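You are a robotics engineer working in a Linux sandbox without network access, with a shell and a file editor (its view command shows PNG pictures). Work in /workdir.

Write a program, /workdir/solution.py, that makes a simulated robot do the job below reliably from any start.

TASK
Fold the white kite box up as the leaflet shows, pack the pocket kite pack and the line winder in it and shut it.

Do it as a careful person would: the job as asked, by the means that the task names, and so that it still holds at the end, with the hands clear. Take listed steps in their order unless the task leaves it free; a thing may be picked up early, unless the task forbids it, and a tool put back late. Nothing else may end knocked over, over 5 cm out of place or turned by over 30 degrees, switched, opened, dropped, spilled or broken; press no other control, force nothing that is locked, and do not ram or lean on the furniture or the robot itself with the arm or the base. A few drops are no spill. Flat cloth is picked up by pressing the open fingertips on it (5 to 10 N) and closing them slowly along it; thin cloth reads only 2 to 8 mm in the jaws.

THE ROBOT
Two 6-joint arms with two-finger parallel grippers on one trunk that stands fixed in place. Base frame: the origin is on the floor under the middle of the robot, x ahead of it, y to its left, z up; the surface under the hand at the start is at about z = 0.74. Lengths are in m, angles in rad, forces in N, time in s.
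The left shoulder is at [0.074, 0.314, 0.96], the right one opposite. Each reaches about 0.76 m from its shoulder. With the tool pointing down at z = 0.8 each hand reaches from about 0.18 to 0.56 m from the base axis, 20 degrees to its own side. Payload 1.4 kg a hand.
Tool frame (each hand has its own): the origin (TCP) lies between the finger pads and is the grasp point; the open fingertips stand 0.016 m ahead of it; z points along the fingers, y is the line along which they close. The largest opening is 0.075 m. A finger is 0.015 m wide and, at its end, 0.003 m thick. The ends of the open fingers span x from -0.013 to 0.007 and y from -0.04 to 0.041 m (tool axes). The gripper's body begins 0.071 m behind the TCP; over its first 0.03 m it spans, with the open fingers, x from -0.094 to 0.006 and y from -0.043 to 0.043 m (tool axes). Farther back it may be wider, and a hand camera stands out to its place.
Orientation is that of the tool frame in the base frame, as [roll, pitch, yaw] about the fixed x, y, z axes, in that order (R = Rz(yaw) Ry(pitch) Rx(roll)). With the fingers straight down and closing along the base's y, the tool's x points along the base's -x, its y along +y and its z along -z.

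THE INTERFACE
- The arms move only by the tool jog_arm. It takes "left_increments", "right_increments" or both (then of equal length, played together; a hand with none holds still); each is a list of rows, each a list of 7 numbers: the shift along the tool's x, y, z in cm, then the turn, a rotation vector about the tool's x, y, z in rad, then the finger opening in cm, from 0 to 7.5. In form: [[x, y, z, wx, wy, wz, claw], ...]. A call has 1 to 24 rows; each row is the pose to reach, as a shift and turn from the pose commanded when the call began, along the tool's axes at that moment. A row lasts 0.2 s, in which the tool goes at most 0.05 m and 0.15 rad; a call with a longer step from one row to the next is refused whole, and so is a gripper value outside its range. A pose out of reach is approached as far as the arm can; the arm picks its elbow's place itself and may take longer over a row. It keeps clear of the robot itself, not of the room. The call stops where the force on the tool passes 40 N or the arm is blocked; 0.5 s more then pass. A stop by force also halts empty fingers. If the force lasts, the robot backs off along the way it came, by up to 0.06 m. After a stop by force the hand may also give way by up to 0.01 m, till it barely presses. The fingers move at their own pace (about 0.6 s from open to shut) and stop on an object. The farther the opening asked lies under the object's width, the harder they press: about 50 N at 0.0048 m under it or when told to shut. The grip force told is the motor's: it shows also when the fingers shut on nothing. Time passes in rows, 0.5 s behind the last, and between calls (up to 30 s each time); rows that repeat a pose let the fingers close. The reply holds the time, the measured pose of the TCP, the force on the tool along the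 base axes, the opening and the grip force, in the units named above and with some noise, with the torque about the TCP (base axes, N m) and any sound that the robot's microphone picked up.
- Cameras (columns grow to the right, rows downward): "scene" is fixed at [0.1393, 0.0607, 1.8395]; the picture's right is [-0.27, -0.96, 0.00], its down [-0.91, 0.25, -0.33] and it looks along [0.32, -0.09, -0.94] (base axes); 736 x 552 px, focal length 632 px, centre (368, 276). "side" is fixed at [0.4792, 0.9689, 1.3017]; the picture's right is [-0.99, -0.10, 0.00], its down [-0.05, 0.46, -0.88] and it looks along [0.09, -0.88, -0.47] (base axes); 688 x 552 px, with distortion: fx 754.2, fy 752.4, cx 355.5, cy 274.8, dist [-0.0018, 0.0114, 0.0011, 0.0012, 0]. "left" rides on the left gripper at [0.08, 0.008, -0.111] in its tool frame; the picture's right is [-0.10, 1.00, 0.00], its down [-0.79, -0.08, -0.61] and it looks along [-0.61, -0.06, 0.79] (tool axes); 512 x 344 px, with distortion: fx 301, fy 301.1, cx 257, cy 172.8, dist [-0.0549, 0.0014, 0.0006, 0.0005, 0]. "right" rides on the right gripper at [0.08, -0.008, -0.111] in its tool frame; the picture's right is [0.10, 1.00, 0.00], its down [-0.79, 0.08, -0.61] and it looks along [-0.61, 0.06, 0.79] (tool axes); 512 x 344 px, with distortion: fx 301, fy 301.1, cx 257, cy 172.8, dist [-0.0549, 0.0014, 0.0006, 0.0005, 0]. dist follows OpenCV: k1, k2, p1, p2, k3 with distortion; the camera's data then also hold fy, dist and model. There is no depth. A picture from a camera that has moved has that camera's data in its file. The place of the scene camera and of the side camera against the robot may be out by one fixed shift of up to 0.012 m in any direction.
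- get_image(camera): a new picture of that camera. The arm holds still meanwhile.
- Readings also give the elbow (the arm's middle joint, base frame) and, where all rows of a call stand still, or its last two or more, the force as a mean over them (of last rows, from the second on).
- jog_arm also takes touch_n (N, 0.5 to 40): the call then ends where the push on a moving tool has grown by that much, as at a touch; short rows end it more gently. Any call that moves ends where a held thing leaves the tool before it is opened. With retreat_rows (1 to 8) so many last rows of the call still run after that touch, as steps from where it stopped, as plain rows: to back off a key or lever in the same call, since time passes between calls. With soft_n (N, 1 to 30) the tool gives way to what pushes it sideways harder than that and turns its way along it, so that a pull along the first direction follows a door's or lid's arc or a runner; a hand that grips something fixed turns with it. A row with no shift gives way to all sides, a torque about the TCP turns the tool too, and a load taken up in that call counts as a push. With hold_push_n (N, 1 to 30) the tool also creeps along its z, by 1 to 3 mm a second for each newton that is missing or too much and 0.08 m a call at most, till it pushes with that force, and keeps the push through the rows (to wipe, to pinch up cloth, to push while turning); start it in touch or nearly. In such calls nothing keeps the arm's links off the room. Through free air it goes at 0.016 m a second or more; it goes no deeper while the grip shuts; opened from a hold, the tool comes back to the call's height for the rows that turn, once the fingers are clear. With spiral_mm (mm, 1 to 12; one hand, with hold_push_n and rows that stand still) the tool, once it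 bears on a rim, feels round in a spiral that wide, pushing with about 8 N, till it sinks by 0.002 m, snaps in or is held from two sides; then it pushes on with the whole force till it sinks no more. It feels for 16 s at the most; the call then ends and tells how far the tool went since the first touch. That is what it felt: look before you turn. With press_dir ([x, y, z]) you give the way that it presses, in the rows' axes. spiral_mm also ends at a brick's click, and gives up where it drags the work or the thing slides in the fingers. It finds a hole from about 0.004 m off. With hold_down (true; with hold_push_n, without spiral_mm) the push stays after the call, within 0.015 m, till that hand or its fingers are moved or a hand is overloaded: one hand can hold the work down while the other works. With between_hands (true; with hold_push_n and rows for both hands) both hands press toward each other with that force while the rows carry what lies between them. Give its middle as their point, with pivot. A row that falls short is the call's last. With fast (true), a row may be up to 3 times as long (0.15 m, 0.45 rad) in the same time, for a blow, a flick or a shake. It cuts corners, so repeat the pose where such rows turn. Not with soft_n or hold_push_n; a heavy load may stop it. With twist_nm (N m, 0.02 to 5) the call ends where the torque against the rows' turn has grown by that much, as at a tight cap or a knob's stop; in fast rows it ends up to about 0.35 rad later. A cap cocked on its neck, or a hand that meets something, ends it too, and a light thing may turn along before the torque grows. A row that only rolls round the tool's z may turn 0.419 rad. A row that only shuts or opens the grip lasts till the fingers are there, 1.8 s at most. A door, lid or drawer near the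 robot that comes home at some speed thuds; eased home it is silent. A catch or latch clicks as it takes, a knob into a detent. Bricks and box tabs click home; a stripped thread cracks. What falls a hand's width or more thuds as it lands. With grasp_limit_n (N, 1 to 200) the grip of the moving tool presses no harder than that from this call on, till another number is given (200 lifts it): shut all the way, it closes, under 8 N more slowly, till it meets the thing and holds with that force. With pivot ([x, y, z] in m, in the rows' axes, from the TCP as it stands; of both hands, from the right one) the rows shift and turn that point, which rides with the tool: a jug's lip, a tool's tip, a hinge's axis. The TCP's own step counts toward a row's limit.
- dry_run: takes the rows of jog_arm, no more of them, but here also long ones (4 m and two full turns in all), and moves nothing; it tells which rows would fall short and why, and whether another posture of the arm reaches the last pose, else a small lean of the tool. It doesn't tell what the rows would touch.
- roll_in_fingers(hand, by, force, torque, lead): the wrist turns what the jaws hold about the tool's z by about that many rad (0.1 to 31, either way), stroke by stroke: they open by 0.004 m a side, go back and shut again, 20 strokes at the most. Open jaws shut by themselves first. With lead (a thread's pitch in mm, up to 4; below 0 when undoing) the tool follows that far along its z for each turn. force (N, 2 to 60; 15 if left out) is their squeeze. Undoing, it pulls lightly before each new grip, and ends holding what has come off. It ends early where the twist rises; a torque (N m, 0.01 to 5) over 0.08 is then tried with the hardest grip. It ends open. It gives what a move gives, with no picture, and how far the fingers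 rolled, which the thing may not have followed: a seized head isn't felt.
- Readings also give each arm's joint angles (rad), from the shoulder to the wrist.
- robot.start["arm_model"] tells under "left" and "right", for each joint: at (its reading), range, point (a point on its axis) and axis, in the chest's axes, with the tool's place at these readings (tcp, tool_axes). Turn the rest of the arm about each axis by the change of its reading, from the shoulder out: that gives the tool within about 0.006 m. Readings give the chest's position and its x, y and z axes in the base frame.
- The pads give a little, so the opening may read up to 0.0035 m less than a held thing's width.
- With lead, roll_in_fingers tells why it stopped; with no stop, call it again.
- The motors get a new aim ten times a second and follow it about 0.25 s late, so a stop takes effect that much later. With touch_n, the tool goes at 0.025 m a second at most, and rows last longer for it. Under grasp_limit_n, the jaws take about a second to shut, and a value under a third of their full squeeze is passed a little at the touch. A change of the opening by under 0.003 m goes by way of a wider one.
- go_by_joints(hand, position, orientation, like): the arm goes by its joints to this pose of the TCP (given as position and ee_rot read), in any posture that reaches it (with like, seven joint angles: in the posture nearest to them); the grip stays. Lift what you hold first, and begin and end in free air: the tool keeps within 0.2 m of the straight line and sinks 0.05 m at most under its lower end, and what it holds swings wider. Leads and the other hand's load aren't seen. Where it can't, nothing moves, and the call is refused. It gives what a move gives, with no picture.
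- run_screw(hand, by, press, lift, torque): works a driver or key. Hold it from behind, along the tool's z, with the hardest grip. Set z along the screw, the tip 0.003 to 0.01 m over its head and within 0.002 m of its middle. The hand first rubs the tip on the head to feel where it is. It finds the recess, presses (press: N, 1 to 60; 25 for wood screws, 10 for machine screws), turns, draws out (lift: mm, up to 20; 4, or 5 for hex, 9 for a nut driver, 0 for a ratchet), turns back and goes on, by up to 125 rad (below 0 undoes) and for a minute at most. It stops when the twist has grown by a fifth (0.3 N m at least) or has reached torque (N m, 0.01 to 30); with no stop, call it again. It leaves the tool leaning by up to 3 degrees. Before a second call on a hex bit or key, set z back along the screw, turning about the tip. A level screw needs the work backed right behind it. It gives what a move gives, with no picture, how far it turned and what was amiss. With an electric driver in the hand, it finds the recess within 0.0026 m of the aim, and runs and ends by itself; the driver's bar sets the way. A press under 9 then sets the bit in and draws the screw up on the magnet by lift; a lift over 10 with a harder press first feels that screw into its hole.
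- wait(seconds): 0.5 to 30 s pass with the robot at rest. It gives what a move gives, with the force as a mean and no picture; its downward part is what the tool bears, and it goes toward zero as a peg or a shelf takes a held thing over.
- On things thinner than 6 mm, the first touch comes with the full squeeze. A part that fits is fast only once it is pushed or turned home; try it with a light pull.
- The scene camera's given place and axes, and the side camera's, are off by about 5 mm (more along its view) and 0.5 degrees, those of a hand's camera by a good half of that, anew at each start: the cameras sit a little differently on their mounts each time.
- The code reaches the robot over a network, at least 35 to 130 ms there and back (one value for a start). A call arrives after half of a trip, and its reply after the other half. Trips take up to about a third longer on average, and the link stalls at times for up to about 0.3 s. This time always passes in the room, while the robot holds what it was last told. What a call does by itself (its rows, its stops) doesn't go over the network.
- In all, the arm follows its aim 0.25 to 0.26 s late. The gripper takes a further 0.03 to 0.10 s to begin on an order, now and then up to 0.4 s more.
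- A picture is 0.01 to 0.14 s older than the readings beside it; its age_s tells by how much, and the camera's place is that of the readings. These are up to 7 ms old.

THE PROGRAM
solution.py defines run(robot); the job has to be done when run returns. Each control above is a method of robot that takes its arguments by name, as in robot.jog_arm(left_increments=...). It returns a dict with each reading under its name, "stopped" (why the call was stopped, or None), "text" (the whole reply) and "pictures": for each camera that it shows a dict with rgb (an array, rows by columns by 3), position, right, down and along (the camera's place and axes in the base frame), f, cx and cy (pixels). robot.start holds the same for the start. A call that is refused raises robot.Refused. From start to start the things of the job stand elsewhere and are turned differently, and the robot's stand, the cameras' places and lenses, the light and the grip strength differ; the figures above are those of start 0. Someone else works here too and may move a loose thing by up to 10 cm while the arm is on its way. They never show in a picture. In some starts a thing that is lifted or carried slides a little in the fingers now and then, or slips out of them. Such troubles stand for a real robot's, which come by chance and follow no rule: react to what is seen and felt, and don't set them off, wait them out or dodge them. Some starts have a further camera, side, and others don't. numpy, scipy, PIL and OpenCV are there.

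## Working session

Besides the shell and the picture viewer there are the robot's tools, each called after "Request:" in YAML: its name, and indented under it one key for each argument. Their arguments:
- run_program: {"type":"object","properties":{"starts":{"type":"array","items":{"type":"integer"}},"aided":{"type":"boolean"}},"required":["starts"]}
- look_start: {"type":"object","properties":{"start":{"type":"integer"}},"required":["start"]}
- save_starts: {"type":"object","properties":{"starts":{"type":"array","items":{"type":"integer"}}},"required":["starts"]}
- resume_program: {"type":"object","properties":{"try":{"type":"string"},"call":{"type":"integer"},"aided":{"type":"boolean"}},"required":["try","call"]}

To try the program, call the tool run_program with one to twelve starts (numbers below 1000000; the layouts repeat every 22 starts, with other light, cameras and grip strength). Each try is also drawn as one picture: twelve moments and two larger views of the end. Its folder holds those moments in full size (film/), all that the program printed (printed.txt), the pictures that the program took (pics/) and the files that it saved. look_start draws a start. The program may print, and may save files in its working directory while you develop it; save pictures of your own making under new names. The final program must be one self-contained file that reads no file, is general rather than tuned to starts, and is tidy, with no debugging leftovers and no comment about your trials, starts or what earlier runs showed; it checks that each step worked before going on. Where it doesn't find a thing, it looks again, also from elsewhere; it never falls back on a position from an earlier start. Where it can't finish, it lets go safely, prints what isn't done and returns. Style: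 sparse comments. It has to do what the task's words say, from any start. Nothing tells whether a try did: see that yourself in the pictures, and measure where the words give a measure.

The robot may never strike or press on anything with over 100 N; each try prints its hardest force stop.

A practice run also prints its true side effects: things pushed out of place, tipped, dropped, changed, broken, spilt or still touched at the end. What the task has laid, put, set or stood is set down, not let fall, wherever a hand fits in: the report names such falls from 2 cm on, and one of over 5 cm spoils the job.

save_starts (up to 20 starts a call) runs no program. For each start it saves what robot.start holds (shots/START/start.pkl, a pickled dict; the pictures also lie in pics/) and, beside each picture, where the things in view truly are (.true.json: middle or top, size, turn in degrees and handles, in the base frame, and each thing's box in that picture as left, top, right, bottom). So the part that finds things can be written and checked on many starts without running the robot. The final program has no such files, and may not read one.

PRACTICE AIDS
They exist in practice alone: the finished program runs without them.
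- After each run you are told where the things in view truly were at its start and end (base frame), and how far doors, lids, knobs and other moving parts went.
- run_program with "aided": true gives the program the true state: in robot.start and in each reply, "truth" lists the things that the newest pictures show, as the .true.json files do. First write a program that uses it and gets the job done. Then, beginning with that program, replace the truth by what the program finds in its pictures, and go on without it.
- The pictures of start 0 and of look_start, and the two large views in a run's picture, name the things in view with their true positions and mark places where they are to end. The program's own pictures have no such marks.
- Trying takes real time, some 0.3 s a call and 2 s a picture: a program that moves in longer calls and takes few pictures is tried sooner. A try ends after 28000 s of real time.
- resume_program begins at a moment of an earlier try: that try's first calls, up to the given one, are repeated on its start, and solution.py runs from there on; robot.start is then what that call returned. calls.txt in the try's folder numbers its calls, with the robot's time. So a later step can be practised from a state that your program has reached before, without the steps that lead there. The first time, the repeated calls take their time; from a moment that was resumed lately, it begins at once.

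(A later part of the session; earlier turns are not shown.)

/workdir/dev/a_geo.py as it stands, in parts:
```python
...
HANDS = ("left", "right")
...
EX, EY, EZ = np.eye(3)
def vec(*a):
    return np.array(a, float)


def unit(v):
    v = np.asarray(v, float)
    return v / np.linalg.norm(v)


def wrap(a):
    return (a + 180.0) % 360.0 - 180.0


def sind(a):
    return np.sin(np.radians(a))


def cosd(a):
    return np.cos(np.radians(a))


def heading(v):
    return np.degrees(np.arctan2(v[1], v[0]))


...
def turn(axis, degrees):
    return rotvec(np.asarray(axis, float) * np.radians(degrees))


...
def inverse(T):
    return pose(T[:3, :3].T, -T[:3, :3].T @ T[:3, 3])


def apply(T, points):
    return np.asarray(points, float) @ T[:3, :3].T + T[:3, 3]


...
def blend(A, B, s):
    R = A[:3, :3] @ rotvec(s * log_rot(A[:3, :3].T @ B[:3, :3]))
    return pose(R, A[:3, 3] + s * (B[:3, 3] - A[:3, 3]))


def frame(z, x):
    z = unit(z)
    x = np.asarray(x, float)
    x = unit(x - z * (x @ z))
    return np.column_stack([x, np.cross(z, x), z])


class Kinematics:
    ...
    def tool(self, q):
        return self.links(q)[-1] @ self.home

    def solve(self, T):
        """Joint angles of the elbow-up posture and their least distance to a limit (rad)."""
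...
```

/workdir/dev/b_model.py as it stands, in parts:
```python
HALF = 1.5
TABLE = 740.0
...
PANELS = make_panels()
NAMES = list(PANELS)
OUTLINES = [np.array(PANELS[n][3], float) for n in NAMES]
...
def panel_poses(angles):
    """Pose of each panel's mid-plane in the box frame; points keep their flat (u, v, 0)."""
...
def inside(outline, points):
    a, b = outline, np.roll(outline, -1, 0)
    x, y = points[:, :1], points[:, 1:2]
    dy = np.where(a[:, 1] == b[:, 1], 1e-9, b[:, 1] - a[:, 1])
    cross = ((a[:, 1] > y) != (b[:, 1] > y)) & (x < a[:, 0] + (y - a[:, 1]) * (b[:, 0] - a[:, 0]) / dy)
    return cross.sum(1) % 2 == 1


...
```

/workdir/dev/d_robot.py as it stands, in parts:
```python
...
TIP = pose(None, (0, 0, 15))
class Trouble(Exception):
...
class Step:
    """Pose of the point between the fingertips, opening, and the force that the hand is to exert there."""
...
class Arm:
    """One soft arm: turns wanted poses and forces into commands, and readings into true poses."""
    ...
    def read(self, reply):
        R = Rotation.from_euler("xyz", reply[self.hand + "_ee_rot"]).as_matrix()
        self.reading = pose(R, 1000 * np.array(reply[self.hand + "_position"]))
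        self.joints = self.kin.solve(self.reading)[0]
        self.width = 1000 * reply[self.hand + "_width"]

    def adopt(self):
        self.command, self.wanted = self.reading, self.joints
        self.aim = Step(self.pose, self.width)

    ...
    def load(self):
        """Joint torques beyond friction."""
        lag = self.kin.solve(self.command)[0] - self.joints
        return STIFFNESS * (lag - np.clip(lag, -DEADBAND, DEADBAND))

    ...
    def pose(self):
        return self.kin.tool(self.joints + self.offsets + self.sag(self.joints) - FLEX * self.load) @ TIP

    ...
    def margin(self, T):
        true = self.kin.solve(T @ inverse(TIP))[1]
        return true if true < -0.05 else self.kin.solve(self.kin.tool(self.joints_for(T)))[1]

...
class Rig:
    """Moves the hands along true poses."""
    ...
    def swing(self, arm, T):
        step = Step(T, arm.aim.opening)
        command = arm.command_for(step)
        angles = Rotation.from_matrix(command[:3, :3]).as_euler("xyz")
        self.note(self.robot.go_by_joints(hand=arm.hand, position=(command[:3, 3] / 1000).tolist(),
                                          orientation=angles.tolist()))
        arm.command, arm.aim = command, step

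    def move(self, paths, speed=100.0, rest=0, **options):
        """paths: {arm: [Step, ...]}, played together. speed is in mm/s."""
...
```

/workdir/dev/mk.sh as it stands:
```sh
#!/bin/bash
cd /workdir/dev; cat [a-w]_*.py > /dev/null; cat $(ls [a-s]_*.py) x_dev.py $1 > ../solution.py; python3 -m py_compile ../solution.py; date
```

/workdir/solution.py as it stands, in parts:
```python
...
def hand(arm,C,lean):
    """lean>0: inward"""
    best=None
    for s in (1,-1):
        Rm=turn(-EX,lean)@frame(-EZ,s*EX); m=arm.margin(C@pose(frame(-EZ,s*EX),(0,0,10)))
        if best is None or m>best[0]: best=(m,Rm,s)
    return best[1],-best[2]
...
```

```bash
cd /workdir
cat > dev/t_scan.py <<'E'
import pickle,sys
for f in ('a_geo','b_model','d_robot'): exec(open(f'/workdir/dev/{f}.py').read())
np.set_printoptions(precision=1,suppress=True,linewidth=170)
st=pickle.load(open('/workdir/shots/11/start.pkl','rb'))
ARM={h:Arm(st,h) for h in HANDS}
print(ARM['left'].kin.range.round(2).T.tolist(), np.array(ARM['left'].kin.points).round(), ARM['left'].kin.wrist_in_tool)
def crease(B,name):
    _,p,axis,_=PANELS[name]
    return B@pose(frame(EZ,axis),vec(*p,HALF))
def pinch(C,th,r,s,beta,flip):
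    d=vec(0,cosd(th),sind(th))
    return C@pose(frame(-(d*cosd(beta)+EX*sind(beta)),flip*EX),s*EX+r*d)
k=ARM['left'].kin
def marg(T): return k.solve(T@inverse(TIP))[1]
if __name__=='__main__':
  for name,gen in (('back cam-in',lambda B,sg:[pinch(crease(B,'back'),t,33,sg*128,sg*22,-sg) for t in (42,65,90,115,140)]),
                 ('back cam-out',lambda B,sg:[pinch(crease(B,'back'),t,33,sg*128,sg*47,sg) for t in (42,65,90,115,140)])):
    res=[]
    for x in range(350,480,30):
      for y in range(-150,320,40):
        for yaw in range(-180,180,10):
          for sg in (1,-1):
            Ts=gen(pose(turn(EZ,yaw),(x,y,740)),sg)
            wx=min(apply(T,(0,0,-200))[0] for T in Ts)
            res.append((round(min(marg(T) for T in Ts),2),x,y,yaw,sg,round(wx)))
    res.sort(reverse=True); print(name)
    for x in range(350,480,30): print([r for r in res if r[1]==x][:4])
E
python3 dev/t_scan.py
```

```text
[[-2.58, -1.54, 0.03, -1.54, 0.03, -2.06], [3.02, 2.06, 3.05, 1.54, 3.11, 2.06]] [[  60.  300.  919.]
 [  80.  300.  960.]
 [  80.  300. 1224.]
 [  20.  300. 1469.]
 [ -20.  300. 1543.]
 [  20.  265. 1543.]] [ -44.1    0.1 -166.3]
back cam-in
[(np.float64(0.05), 350, 290, 110, 1, 75), (np.float64(0.04), 350, 290, 60, -1, 59), (np.float64(0.03), 350, 210, 100, 1, 99), (np.float64(0.03), 350, 170, 40, -1, 54)]
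[(np.float64(-0.01), 380, 210, 100, 1, 129), (np.float64(-0.01), 380, 170, 40, -1, 84), (np.float64(-0.02), 380, 290, 60, -1, 89), (np.float64(-0.02), 380, 10, 170, 1, 142)]
[(np.float64(-0.01), 410, -30, 0, -1, 207), (np.float64(-0.02), 410, 290, 60, -1, 119), (np.float64(-0.03), 410, 250, 110, 1, 135), (np.float64(-0.05), 410, 170, 100, 1, 159)]
[(np.float64(-0.0), 440, 10, 100, 1, 189), (np.float64(-0.03), 440, 130, -170, 1, 221), (np.float64(-0.04), 440, 90, -60, -1, 243), (np.float64(-0.05), 440, 290, 120, 1, 149)]
[(np.float64(0.01), 470, 210, -160, 1, 241), (np.float64(-0.02), 470, 250, -40, -1, 243), (np.float64(-0.02), 470, 170, -50, -1, 255), (np.float64(-0.05), 470, 50, 10, -1, 232)]
back cam-out
[(np.float64(0.61), 350, -150, 120, 1, 55), (np.float64(0.59), 350, -150, -50, -1, 118), (np.float64(0.54), 350, -150, -60, -1, 149), (np.float64(0.52), 350, -150, 110, 1, 85)]
[(np.float64(0.65), 380, -150, 120, 1, 85), (np.float64(0.65), 380, -150, -50, -1, 148), (np.float64(0.54), 380, -110, -50, -1, 148), (np.float64(0.53), 380, -150, 130, 1, 64)]
[(np.float64(0.63), 410, -150, -50, -1, 178), (np.float64(0.62), 410, -150, 120, 1, 115), (np.float64(0.58), 410, -110, 130, 1, 94), (np.float64(0.57), 410, -110, -40, -1, 153)]
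[(np.float64(0.63), 440, -110, 130, 1, 124), (np.float64(0.63), 440, -110, -40, -1, 183), (np.float64(0.62), 440, -150, 130, 1, 124), (np.float64(0.61), 440, -150, -50, -1, 208)]
[(np.float64(0.68), 470, -110, 130, 1, 154), (np.float64(0.68), 470, -110, -40, -1, 213), (np.float64(0.67), 470, -150, 130, 1, 154), (np.float64(0.64), 470, -150, -40, -1, 213)]
```

```bash
cd /workdir
cat > dev/e_room.py <<'E'


PLATFORM = vec(160, 945)
BACK_OF_ROOM = 675.0


class Box:
    """Pose of the box and the angles of its creases."""

    def __init__(self, T, angles=None):
        self.T, self.angles = T, dict(angles or {})

    def poses(self, **unused):
        return [self.T @ T for T in panel_poses(self.angles).values()]

    def angle(self, name):
        return self.angles.get(name, 0.0)

    def bent(self, changes):
        return Box(self.T, {**self.angles, **changes})

    def crease(self, name, along=0.0):
        """Frame on a crease: x along it, y outward in the parent's plane, z the parent's inner side."""
        parent, point, axis, _ = PANELS[name]
        return self.T @ panel_poses(self.angles)[parent] @ pose(frame(EZ, axis), vec(*point, 0) + along * np.abs(axis))

    def corners(self):
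        return np.vstack([apply(T, np.c_[o, np.zeros(len(o))]) for T, o in zip(self.poses(), OUTLINES)])

    def distance(self, points):
        best = np.full(len(points), np.inf)
        for T, outline in zip(self.poses(), OUTLINES):
            p = apply(inverse(T), points)
            edge = np.roll(outline, -1, 0) - outline
            d = p[:, None, :2] - outline
            d -= edge * np.clip((d * edge).sum(2) / (edge * edge).sum(1), 0, 1)[..., None]
            aside = np.where(inside(outline, p), 0, (d * d).sum(2).min(1))
            best = np.minimum(best, np.sqrt(aside + p[:, 2] ** 2) - HALF)
        return best


def arm_balls(arm, T, opening):
    """Balls (x, y, z, radius) that cover the hand and the forearm."""
    finger = ((0, 2, -5, 5), (-4, 3, -18, 9), (-9, 4, -34, 13), (-24, 4, -46, 13), (-10, 9, -62, 18), (-38, 9, -68, 18))
    balls = [(x, s * (opening / 2 + y), z, r) for x, y, z, r in finger for s in (1, -1)]
    balls += [(x, y, -105, 23) for x in (-74, -44, -14) for y in (-25, 25)]
    balls += [(-44, 0, -145, 36), (-44, 0, -185, 40), (88, 0, -132, 32), (35, 0, -140, 16)]
    balls = np.array(balls, float)
    balls[:, :3] = apply(T, balls[:, :3])
    links = arm.kin.links(arm.kin.solve(T @ inverse(TIP))[0])
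    elbow, pitch = (apply(links[j], arm.kin.points[j]) for j in (2, 3))
    return np.vstack([balls] + [np.r_[pitch + s * (elbow - pitch), 42] for s in np.linspace(0, 1, 5)])


def room_clearance(balls):
    x, z, r = balls[:, 0], balls[:, 2], balls[:, 3]
    platform = np.hypot(np.maximum(x - PLATFORM[0], 0), np.maximum(z - PLATFORM[1], 0))
    leaflet = np.hypot(np.maximum(BACK_OF_ROOM - x, 0), np.maximum(z - TABLE - 280, 0))
    return (np.minimum(np.minimum(platform + 15, leaflet), z - TABLE) - r).min()


def ball_gap(a, b):
    return (np.linalg.norm(a[:, None, :3] - b[:, :3], axis=2) - a[:, 3:] - b[:, 3]).min()


def raised(T, height):
    return pose(T[:3, :3], T[:3, 3] + height * EZ)


def backed(T, distance):
    return T @ pose(None, (0, 0, -distance))


class Pilot(Rig):
    """Takes a hand through free air, round the box, the things and the other arm."""

    def __init__(self, robot):
        super().__init__(robot)
        self.box = None
        self.things = {}

    def other(self, arm):
        return self.arms["right" if arm.side > 0 else "left"]

    def clearance(self, arm, poses, opening):
        mate = self.other(arm)
        fixed = arm_balls(mate, mate.aim.T, mate.width)
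        balls = np.vstack([arm_balls(arm, T, opening) for T in poses])
        gaps = [room_clearance(balls), ball_gap(balls, fixed) - 20]
        if self.box is not None:
            gaps.append((self.box.distance(balls[:, :3]) - balls[:, 3]).min())
        for T in self.things.values():
            gaps.append(ball_gap(balls, np.array([np.r_[apply(T, (x, 0, -8)), 30] for x in (-45, -15, 15, 45)])))
        return min(gaps)

    def joint_line(self, arm, A, B):
        a, b = (arm.kin.solve(T @ inverse(TIP))[0] for T in (A, B))
        count = int(max(np.abs(b - a).max() / 0.11, np.linalg.norm(B[:3, 3] - A[:3, 3]) / 35)) + 1
        return [arm.kin.tool(a + (b - a) * k / count) @ TIP for k in range(1, count + 1)]

    def rest_pose(self, arm):
        return pose(frame(-EZ, -EX), (330, 340 * arm.side, TABLE + 190))

    def route(self, arm, goal, opening):
        start, best = arm.aim.T, None
        rest = self.rest_pose(arm)
        need = min(18, self.clearance(arm, [start], opening) - 2, self.clearance(arm, [goal], opening) - 2)
        options = [[]] + [[raised(start, a), raised(goal, b)] for a, b in ((40, 40), (90, 0), (0, 90), (90, 90), (150, 150))]
        options += [[backed(start, a), backed(goal, b)] for a, b in ((60, 0), (0, 60), (60, 60))]
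        options += [[out, rest, into] for out in (start, raised(start, 70), backed(start, 70))
                    for into in (goal, raised(goal, 70), backed(goal, 70))]
        for vias in options:
            if min([arm.margin(T) for T in vias], default=1) < 0.03:
                continue
            ends = [start] + vias + [goal]
            path = [T for A, B in zip(ends, ends[1:]) if not np.allclose(A, B) for T in self.joint_line(arm, A, B)]
            gap = self.clearance(arm, path or [goal], opening)
            if gap >= need:
                return path
            if best is None or gap > best[0]:
                best = (gap, path)
        if best[0] < min(need, 0) - 8:
            raise Trouble(f"no free way for the {arm.hand} hand")
        return best[1]

    def travel(self, arm, goal, opening=None, speed=200.0):
        if arm.margin(goal) < 0:
            raise Trouble(f"a pose is out of the {arm.hand} hand's reach")
        opening = arm.aim.opening if opening is None else opening
        for _ in range(3):
            path = self.route(arm, goal, max(opening, arm.width)) or [goal]
            if self.move({arm: [Step(T, opening) for T in path]}, speed):
                return
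            self.move({arm: [Step(raised(arm.aim.T, 15))]})
        raise Trouble(f"the {arm.hand} hand is held up on its way")

    def park(self, *arms):
        for arm in arms or self.arms.values():
            self.travel(arm, self.rest_pose(arm))
E
cat > dev/h_fold.py <<'E'


def ray(angle):
    return vec(0, cosd(angle), sind(angle))


def placed(C, point, R, opening=None, force=(0, 0, 0), finger=0.0):
    """Step in frame C that puts a fingertip, `finger` along the tool's y, on the point."""
    lever = R @ vec(0, finger, 0)
    force = C[:3, :3] @ vec(*force)
    return Step(C @ pose(R, vec(*point) - lever), opening, force, np.cross(C[:3, :3] @ lever / 1000, force))


def tilted(elevation, flip, lean=0.0):
    """Hand that points at a crease from this elevation, its jaws across the crease; lean is toward +x."""
    return frame(-(ray(elevation) * cosd(lean) + EX * sind(lean)), flip * EX)


def least_margin(arm, steps):
    return min(arm.margin(step.T) for step in steps)


class Folder(Pilot):
    """The strokes that raise and fold panels."""

    def best_flip(self, arm, make):
        margins = {flip: least_margin(arm, make(flip)) for flip in (1, -1)}
        flip = max(margins, key=margins.get)
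        if margins[flip] < 0:
            raise Trouble(f"a stroke is out of the {arm.hand} hand's reach")
        return flip

    def scoop(self, arm, C, length, inset=10.0, top=55.0, press=21.0):
        """Raises a flat panel: one fingertip presses behind the crease, the other takes the panel's edge."""
        wide = min(75.0, length + inset + 7)

        def step(flip, angle, span, opening, height=0.0, inner=0.0, outer=0.0, back=inset):
            made = placed(C, (0, -back, HALF + height), tilted(90 + angle, flip), opening, (0, 0, -inner), flip * span / 2)
            made.wrench += placed(C, (0, 0, 0), tilted(90 + angle, flip), 0, (0, 0, -outer), -flip * span / 2).wrench
            return made

        def arc(flip):
            steps = []
            for angle in np.linspace(0, top, 8)[1:]:
                back = inset * (1 - 0.7 * angle / top)
                edge = length * ray(angle) + back * EY
                steps.append(step(flip, heading(edge[1:]), np.linalg.norm(edge), 0, inner=press, back=back))
            return steps

        flip = self.best_flip(arm, lambda flip: [step(flip, 0, wide, 0, 40)] + arc(flip))
        self.travel(arm, step(flip, -2.5, wide, wide, 40).T, wide)
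        self.move({arm: [step(flip, -2.5, wide, wide, 9)]})
        self.move({arm: [step(flip, -3, wide, wide), step(flip, -3, wide, wide, inner=press, outer=3)]}, 28)
        self.move({arm: [step(flip, -3, length + inset, 0, inner=press, outer=2)]}, 25, rest=5, grasp_limit_n=15)
        self.move({arm: arc(flip)}, 100)
        held = arm.width > length - 9
        if held:
            self.note(self.robot.wait(seconds=4))
        lean = heading((length * ray(top))[1:] + (0.3 * inset, 0))
        self.move({arm: [step(flip, lean, 75, 75, inner=6, back=5), step(flip, lean, 75, 75, 14, back=5)]}, 70)
        self.move({arm: [step(flip, lean - 10, 75, 75, 65, back=0)]})
        return held

    def pinch_fold(self, arm, C, start, end, radius=34.0, lean=0.0):
        """Pinches a raised panel and turns it about its crease."""
        def step(flip, angle, opening, radius=radius, push=0.0):
            return placed(C, radius * ray(angle), tilted(angle, flip, lean), opening, -push * ray(angle))

        first, free = max(start, 42), 0.68 * (end - 17)
        flip = self.best_flip(arm, lambda flip: [step(flip, a, 0) for a in np.linspace(first, end, 5)])
        self.travel(arm, step(flip, first, 55, radius + 50).T, 55)
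        self.move({arm: [step(flip, first, 55)]}, 70)
        self.move({arm: [step(flip, first, 0)]}, rest=5, grasp_limit_n=35)
        if arm.width > 0.5:
            self.move({arm: [step(flip, a, 0, push=2) for a in np.linspace(first, end, 12)]}, 80)
            self.note(self.robot.wait(seconds=5))
            self.move({arm: [step(flip, a, 0) for a in np.linspace(end, free, 6)]}, 80)
        else:
            free = first
        self.move({arm: [step(flip, free, 40)]}, rest=2)
        self.move({arm: [step(flip, free, 40, radius + 55)]})

    def hold(self, arm, T, press=14.0):
        self.travel(arm, raised(T, 45), 0)
        self.move({arm: [Step(raised(T, 7))]})
        self.move({arm: [Step(T), Step(T, 0, -press * EZ)]}, 28)

    def unhold(self, arm, height=70.0):
        T = arm.aim.T
        self.move({arm: [Step(T), Step(raised(T, height))]})

    def push_back_wall(self, arm, along, end):
        C = self.box.crease("back", along)
        track = [(235, 3, 40, 0), (190, 4, 40, 0), (190, 25, 40, 0.5), (175, 45, 40, 1), (140, 58, 40, 1), (90, 58, 38, 1.5),
                 (44, 55, 38, 3)] + [(42, a, np.interp(a, (60, 140), (38, 82)), 3) for a in np.linspace(70, end, 6)]

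        def steps(flip):
            return [placed(C, r * ray(a) + 4 * ray(a - 90) * (a > 10), tilted(e, flip), 0, f * ray(a + 90)) for r, a, e, f in track]

        path = steps(self.best_flip(arm, steps))
        self.travel(arm, backed(path[0].T, 30), 0)
        self.move({arm: path[:7]}, 80)
        self.probe("under")
        self.move({arm: path[7:]}, 40)
        self.probe("pushed")
        self.note(self.robot.wait(seconds=5))
        self.move({arm: path[:7:-1] + [Step(path[7].T), Step(backed(path[7].T, 60))]}, 70)

    def drag_plan(self, goal):
        """Two points of the blank on which the hands can slide it as far toward the goal as possible."""
        spots = [(u, v) for u in (-190, -125, 125, 190) for v in (-30, 30)]
        spots += [(u, v) for u in (-60, 60) for v in (-88, 0, 88, 145, 200)] + [(0, 250)]
        now = self.box.T
        whole = abs(wrap(heading(goal[:3, 0]) - heading(now[:3, 0])))
        for share in min(1, 48 / max(whole, 1)) * vec(1, 0.7, 0.45, 0.25):
            stages = [blend(now, goal, s) for s in np.linspace(0, share, 5)]
            for T in stages[1:]:
                T[0, 3] -= max(0, Box(T).corners()[:, 0].max() - BACK_OF_ROOM + 12)
            choices = {}
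            for arm in self.arms.values():
                choices[arm] = []
                for spot in spots:
                    track = [self.pointing(arm, apply(T, (*spot, 3))) for T in stages]
                    if min(T[0, 3] for T in track) > 325 and min(arm.margin(T) for T in track[::2]) > 0.2:
                        choices[arm].append((track, spot))
            best = None
            for a, p in choices[self.arms["left"]]:
                for b, q in choices[self.arms["right"]]:
                    apart = min(A[1, 3] - B[1, 3] for A, B in zip(a, b))
                    score = min(np.hypot(p[0] - q[0], p[1] - q[1]), 300) + 0.3 * apart
                    if apart > 140 and (best is None or score > best[0]):
                        best = (score, dict(zip(self.arms.values(), (a, b))))
            if best:
                return best[1]
        raise Trouble("the hands find no hold to slide the blank")

    def pointing(self, arm, point):
        """Hand over a point of the table, leaning back toward its shoulder where the point is far."""
        out = vec(point[0] - arm.kin.points[0][0], point[1] - arm.kin.points[0][1], 0)
        lean = np.interp(np.linalg.norm(out), (420, 640), (0, 40))
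        return pose(frame(unit(out) * sind(lean) - EZ * cosd(lean), -EX), point)

    def drag(self, goal, press=7.0):
        tracks = self.drag_plan(goal)
        if any(ball_gap(arm_balls(arm, raised(track[0], 40), 0), arm_balls(self.other(arm), self.other(arm).aim.T, 0)) < 60
               for arm, track in tracks.items()):
            self.park()
        for arm, track in tracks.items():
            self.travel(arm, raised(track[0], 40), 0)
        self.move({arm: [Step(raised(track[0], 8))] for arm, track in tracks.items()})
        self.move({arm: [Step(track[0]), Step(track[0], 0, -press * EZ)] for arm, track in tracks.items()}, 28)
        self.move({arm: [Step(B, 0, press * (0.5 * unit(B[:3, 3] - A[:3, 3] + 0.01 * EX) - EZ)) for A, B in zip(track, track[1:])]
                   for arm, track in tracks.items()}, 55)
        self.move({arm: [Step(track[-1], 0, -0.5 * press * EZ), Step(raised(track[-1], 50))] for arm, track in tracks.items()})
E
cat > dev/x_dev.py <<'E'

import pickle, os, sys
np.set_printoptions(precision=1,suppress=True,linewidth=160)
LOGF=open('log.txt','w')
def print(*a,**k):
    import builtins; builtins.print(*a,**k,file=LOGF); LOGF.flush()
NCALL=[0]
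class Counting:
    def __init__(s,r): s.r=r; s.start=r.start; s.Refused=r.Refused
    def __getattr__(s,n):
        def f(**k):
            NCALL[0]+=1; return getattr(s.r,n)(**k)
        return f
_note=Rig.note
def note(self,reply):
    ex=[l[:200] for l in reply['text'].split('\n') if l and not l.startswith(('left_','right_','time','chest','stops so','left joints','right joints'))]
    if ex: print('  NOTE',NCALL[0],ex)
    return _note(self,reply)
Rig.note=note
LONG={'front wall':'front','back wall':'back','lid':'lid','tuck flap':'tuck'}
for _s,_n in ((1,'right'),(-1,'left')):
    for _k,_v in {'front ear':'front ear','back ear':'back ear','lid wing':'wing','outer wall':'outer','wall top':'top','inner wall':'inner'}.items(): LONG[f'{_n} {_k}']=(_v,_s)
def short(n): return n if isinstance(n,str) else ''.join(w[0] for w in n[0].split())+'+-'[n[1]<0]
def fmt(box): return f"{box.T[:2,3].round().tolist()} {heading(box.T[:3,0]):.0f} "+' '.join(f'{short(k)}={box.angles[k]:.0f}' for k in NAMES if abs(box.angle(k))>1.5)
def truth(self,cams=('scene',),tag=''):
    for c in cams:
        for x in self.robot.get_image(camera=c).get('truth') or []:
            n=x['name']
            if n=='white kite box':
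                self.box=Box(pose(turn(EZ,x['yaw']),(x['centre'][0]*1000,x['centre'][1]*1000,740)),self.box.angles if self.box else {})
                if x['tilt']>1: tag+=f" tilt {x['tilt']}"
            elif n[15:] in LONG: self.box.angles[LONG[n[15:]]]=x['now']
            elif n in('pocket kite pack','line winder'): self.things[n]=pose(turn(EZ,x['yaw']),1000*np.array(x['centre']))
    print(NCALL[0],tag,fmt(self.box))
def probe(self,tag):
    truth(self,('scene','side'),tag)
    for a in self.arms.values():
        if a.aim.T[2,3]<900: show(a,self.box.T,'     ')
Pilot.probe=probe
def show(arm,B,tag=''):
    t=lambda T: (inverse(B)@T)[:3,3]
    print(tag,arm.hand[0],'tip',t(arm.pose),'aim',t(arm.aim.T),'F',B[:3,:3].T@arm.force,'w',round(arm.width,1))
CAL={11:{'left':[-1.66,-.88,-.51,-.1,-2.75,2.38],'right':[.06,.5,-2.6,1.7,1.87,-4.4]},17:{'left':[.1,-.75,-.54,-.84,.46,.24],'right':[.15,.2,-1.7,.9,1.9,.82]}}
def setup(robot,cls,n=11,at=0,angles=None):
    robot=Counting(robot); NCALL[0]=at
    if 'arm_model' not in robot.start or 'left_position' not in robot.start:
        now=robot.wait(seconds=.5); robot.start={**pickle.load(open(f'/workdir/shots/{n}/start.pkl','rb')),**now}
    rig=cls(robot); L,R=rig.arms['left'],rig.arms['right']
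    for a in (L,R):
        a.offsets=np.radians(CAL[n][a.hand]); a.adopt(); rig.swing(a,raised(a.pose,5))
    if angles: rig.box=Box(np.eye(4),angles)
    truth(rig,('scene','side'))
    return rig,L,R
E
cat > dev/e1.py <<'E'
def run(robot):
    job,L,R=setup(robot,Folder)
    goal=pose(turn(EZ,180),(420,110,740))
    for i in range(6):
        D=inverse(goal)@job.box.T
        if np.linalg.norm(D[:2,3])<15 and abs(heading(D[:3,0]))<5: break
        job.drag(goal); truth(job,tag='dragged')
    job.park(); truth(job,tag='A')
    print(job.scoop(L,job.box.crease('front',45),58.8)); job.probe('scooped')
    job.pinch_fold(L,job.box.crease('front',45),22,152); job.probe('front')
    print(job.scoop(L,job.box.crease('back',103),56)); job.probe('scooped')
    job.hold(L,job.box.T@pose(frame((0,sind(25),-cosd(25)),EX),(30,-15,3))); job.probe('hold')
    job.push_back_wall(R,30,138); job.unhold(L); job.park(); job.probe('back')
E
dev/mk.sh e1.py
```

```text
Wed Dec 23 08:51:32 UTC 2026
```

Request:
run_program:
  starts: [11]
  aided: true

```text
start 11: the program crashed; ended at 48 s after 29 calls; force stops 0; side effects: none; picture: runs/023_start11/film.png
truly, at the start (base frame, m): white kite box middle [0.427, 0.127, 0.741], turned -88.0 degrees; pocket kite pack middle [0.482, 0.465, 0.749], turned -140.0 degrees; white kite box inside top [0.431, 0.127, 0.743], turned -88.0 degrees; line winder middle [0.51, -0.203, 0.748], turned 90.0 degrees; white kite box left inner wall middle [0.419, 0.315, 0.741], turned to 0.0 degrees (shut 90.0, open 0.0); white kite box left wall top middle [0.421, 0.282, 0.741], turned to 0.0 degrees (shut 90.0, open 0.0); white kite box left front ear middle [0.338, 0.238, 0.741], turned to -0.0 degrees (shut 90.0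, open 0.0); white kite box left outer wall middle [0.422, 0.25, 0.741], turned to -0.0 degrees (shut 90.0, open 0.0); white kite box right inner wall middle [0.435, -0.061, 0.741], turned to 0.0 degrees (shut 90.0, open 0.0)
truly, at the end (base frame, m): white kite box middle [0.413, 0.109, 0.742], turned -176.0 degrees; pocket kite pack middle [0.482, 0.465, 0.749], turned -140.0 degrees; white kite box inside top [0.413, 0.105, 0.743], turned -176.0 degrees; line winder middle [0.507, -0.22, 0.748], turned 99.0 degrees; white kite box right front ear middle [0.292, 0.184, 0.742], turned to 0.1 degrees (shut 90.0, open 0.0); white kite box front wall middle [0.406, 0.194, 0.741], turned to 0.0 degrees (shut 90.0, open 0.0); white kite box tuck flap middle [0.432, -0.142, 0.741], turned to -0.0 degrees (shut 90.0, open 0.0); white kite box left front ear middle [0.521, 0.202, 0.742], turned to 0.2 degrees (shut 90.0, open 0.0); white kite box right outer wall middle [0.29, 0.099, 0.742], turned to 0.0 degrees (shut 90.0, open 0.0); white kite box right wall top middle [0.257, 0.097, 0.742], turned to 0.2 degrees (shut 90.0, open 0.0); white kite box right lid wing middle [0.322, -0.07, 0.742], turned to 0.3 degrees (shut 90.0, open 0.0); white kite box right inner wall middle [0.225, 0.094, 0.742], turned to -0.0 degrees (shut 90.0, open 0.0); white kite box lid middle [0.426, -0.061, 0.742], turned to -0.0 degrees (shut 90.0, open 0.0); white kite box left outer wall middle [0.535, 0.118, 0.742], turned to 0.0 degrees (shut 90.0, open 0.0); white kite box left wall top middle [0.568, 0.121, 0.742], turned to -0.1 degrees (shut 90.0, open 0.0); white kite box right back ear middle [0.305, 0.016, 0.742], turned to 0.1 degrees (shut 90.0, open 0.0)
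truly, parts that move: white kite box left inner wall turns from 90 (shut) to 0 (open) degrees: 0 at the start, 0 to 0.2 on the way, 0.1 at the end; white kite box left wall top turns from 90 (shut) to 0 (open) degrees: 0 at the start, -0.1 to 0 on the way, -0.1 at the end; white kite box left front ear turns from 90 (shut) to 0 (open) degrees: -0 at the start, -0 to 0.2 on the way, 0.2 at the end; white kite box left outer wall turns from 90 (shut) to 0 (open) degrees: -0 at the start, -0 to -0 on the way, 0 at the end; white kite box right inner wall turns from 90 (shut) to 0 (open) degrees: 0 at the start, 0 to 0 on the way, -0 at the end; white kite box left back ear turns from 90 (shut) to 0 (open) degrees: 0 at the start, 0 to 0.2 on the way, 0.2 at the end; white kite box front wall turns from 90 (shut) to 0 (open) degrees: 0 at the start, 0 to 0.1 on the way, 0 at the end; white kite box left lid wing turns from 90 (shut) to 0 (open) degrees: 0 at the start, 0 to 0.2 on the way, 0.2 at the end
Traceback (most recent call last):
  File "solution.py", line 813, in run
    print(job.scoop(L,job.box.crease('front',45),58.8)); job.probe('scooped')
          ~~~~~~~~~^^^^^^^^^^^^^^^^^^^^^^^^^^^^^^^^^^^
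  File "solution.py", line 647, in scoop
    flip = self.best_flip(arm, lambda flip: [step(flip, 0, wide, 0, 40)] + arc(flip))
  File "solution.py", line 627, in best_flip
    raise Trouble(f"a stroke is out of the {arm.hand} hand's reach")
<run_path>.Trouble: a stroke is out of the left hand's reach
```

```bash
cd /workdir && cat > dev/log.sh <<'E'
#!/bin/bash
d=$(ls -d /workdir/runs/* | sort -t/ -k4 -n | tail -${2:-1}); for r in $d; do echo == $r; cut -c1-220 $r/log.txt | tail -${1:-40}; done
E
chmod +x dev/log.sh; dev/log.sh
```

```text
== /workdir/runs/023_start11
4  [427.0, 127.0] -88 
12 dragged [407.0, 123.0] -120 
19 dragged [404.0, 110.0] -162 
26 dragged [413.0, 109.0] -176 
29 A [413.0, 109.0] -176 
```

```bash
cd /workdir && ls && ls dev
```

```text
__pycache__
dev
pics
runs
shots
solution.py
start0
v
a_geo.py
b_model.py
c_fit.py
d_robot.py
e1.py
e_room.py
h_fold.py
lib0.py
log.sh
mk.sh
mosaic.py
sheet.py
t_cal.py
t_cal2.py
t_cal3.py
t_scan.py
t_stiff.py
x_dev.py
```

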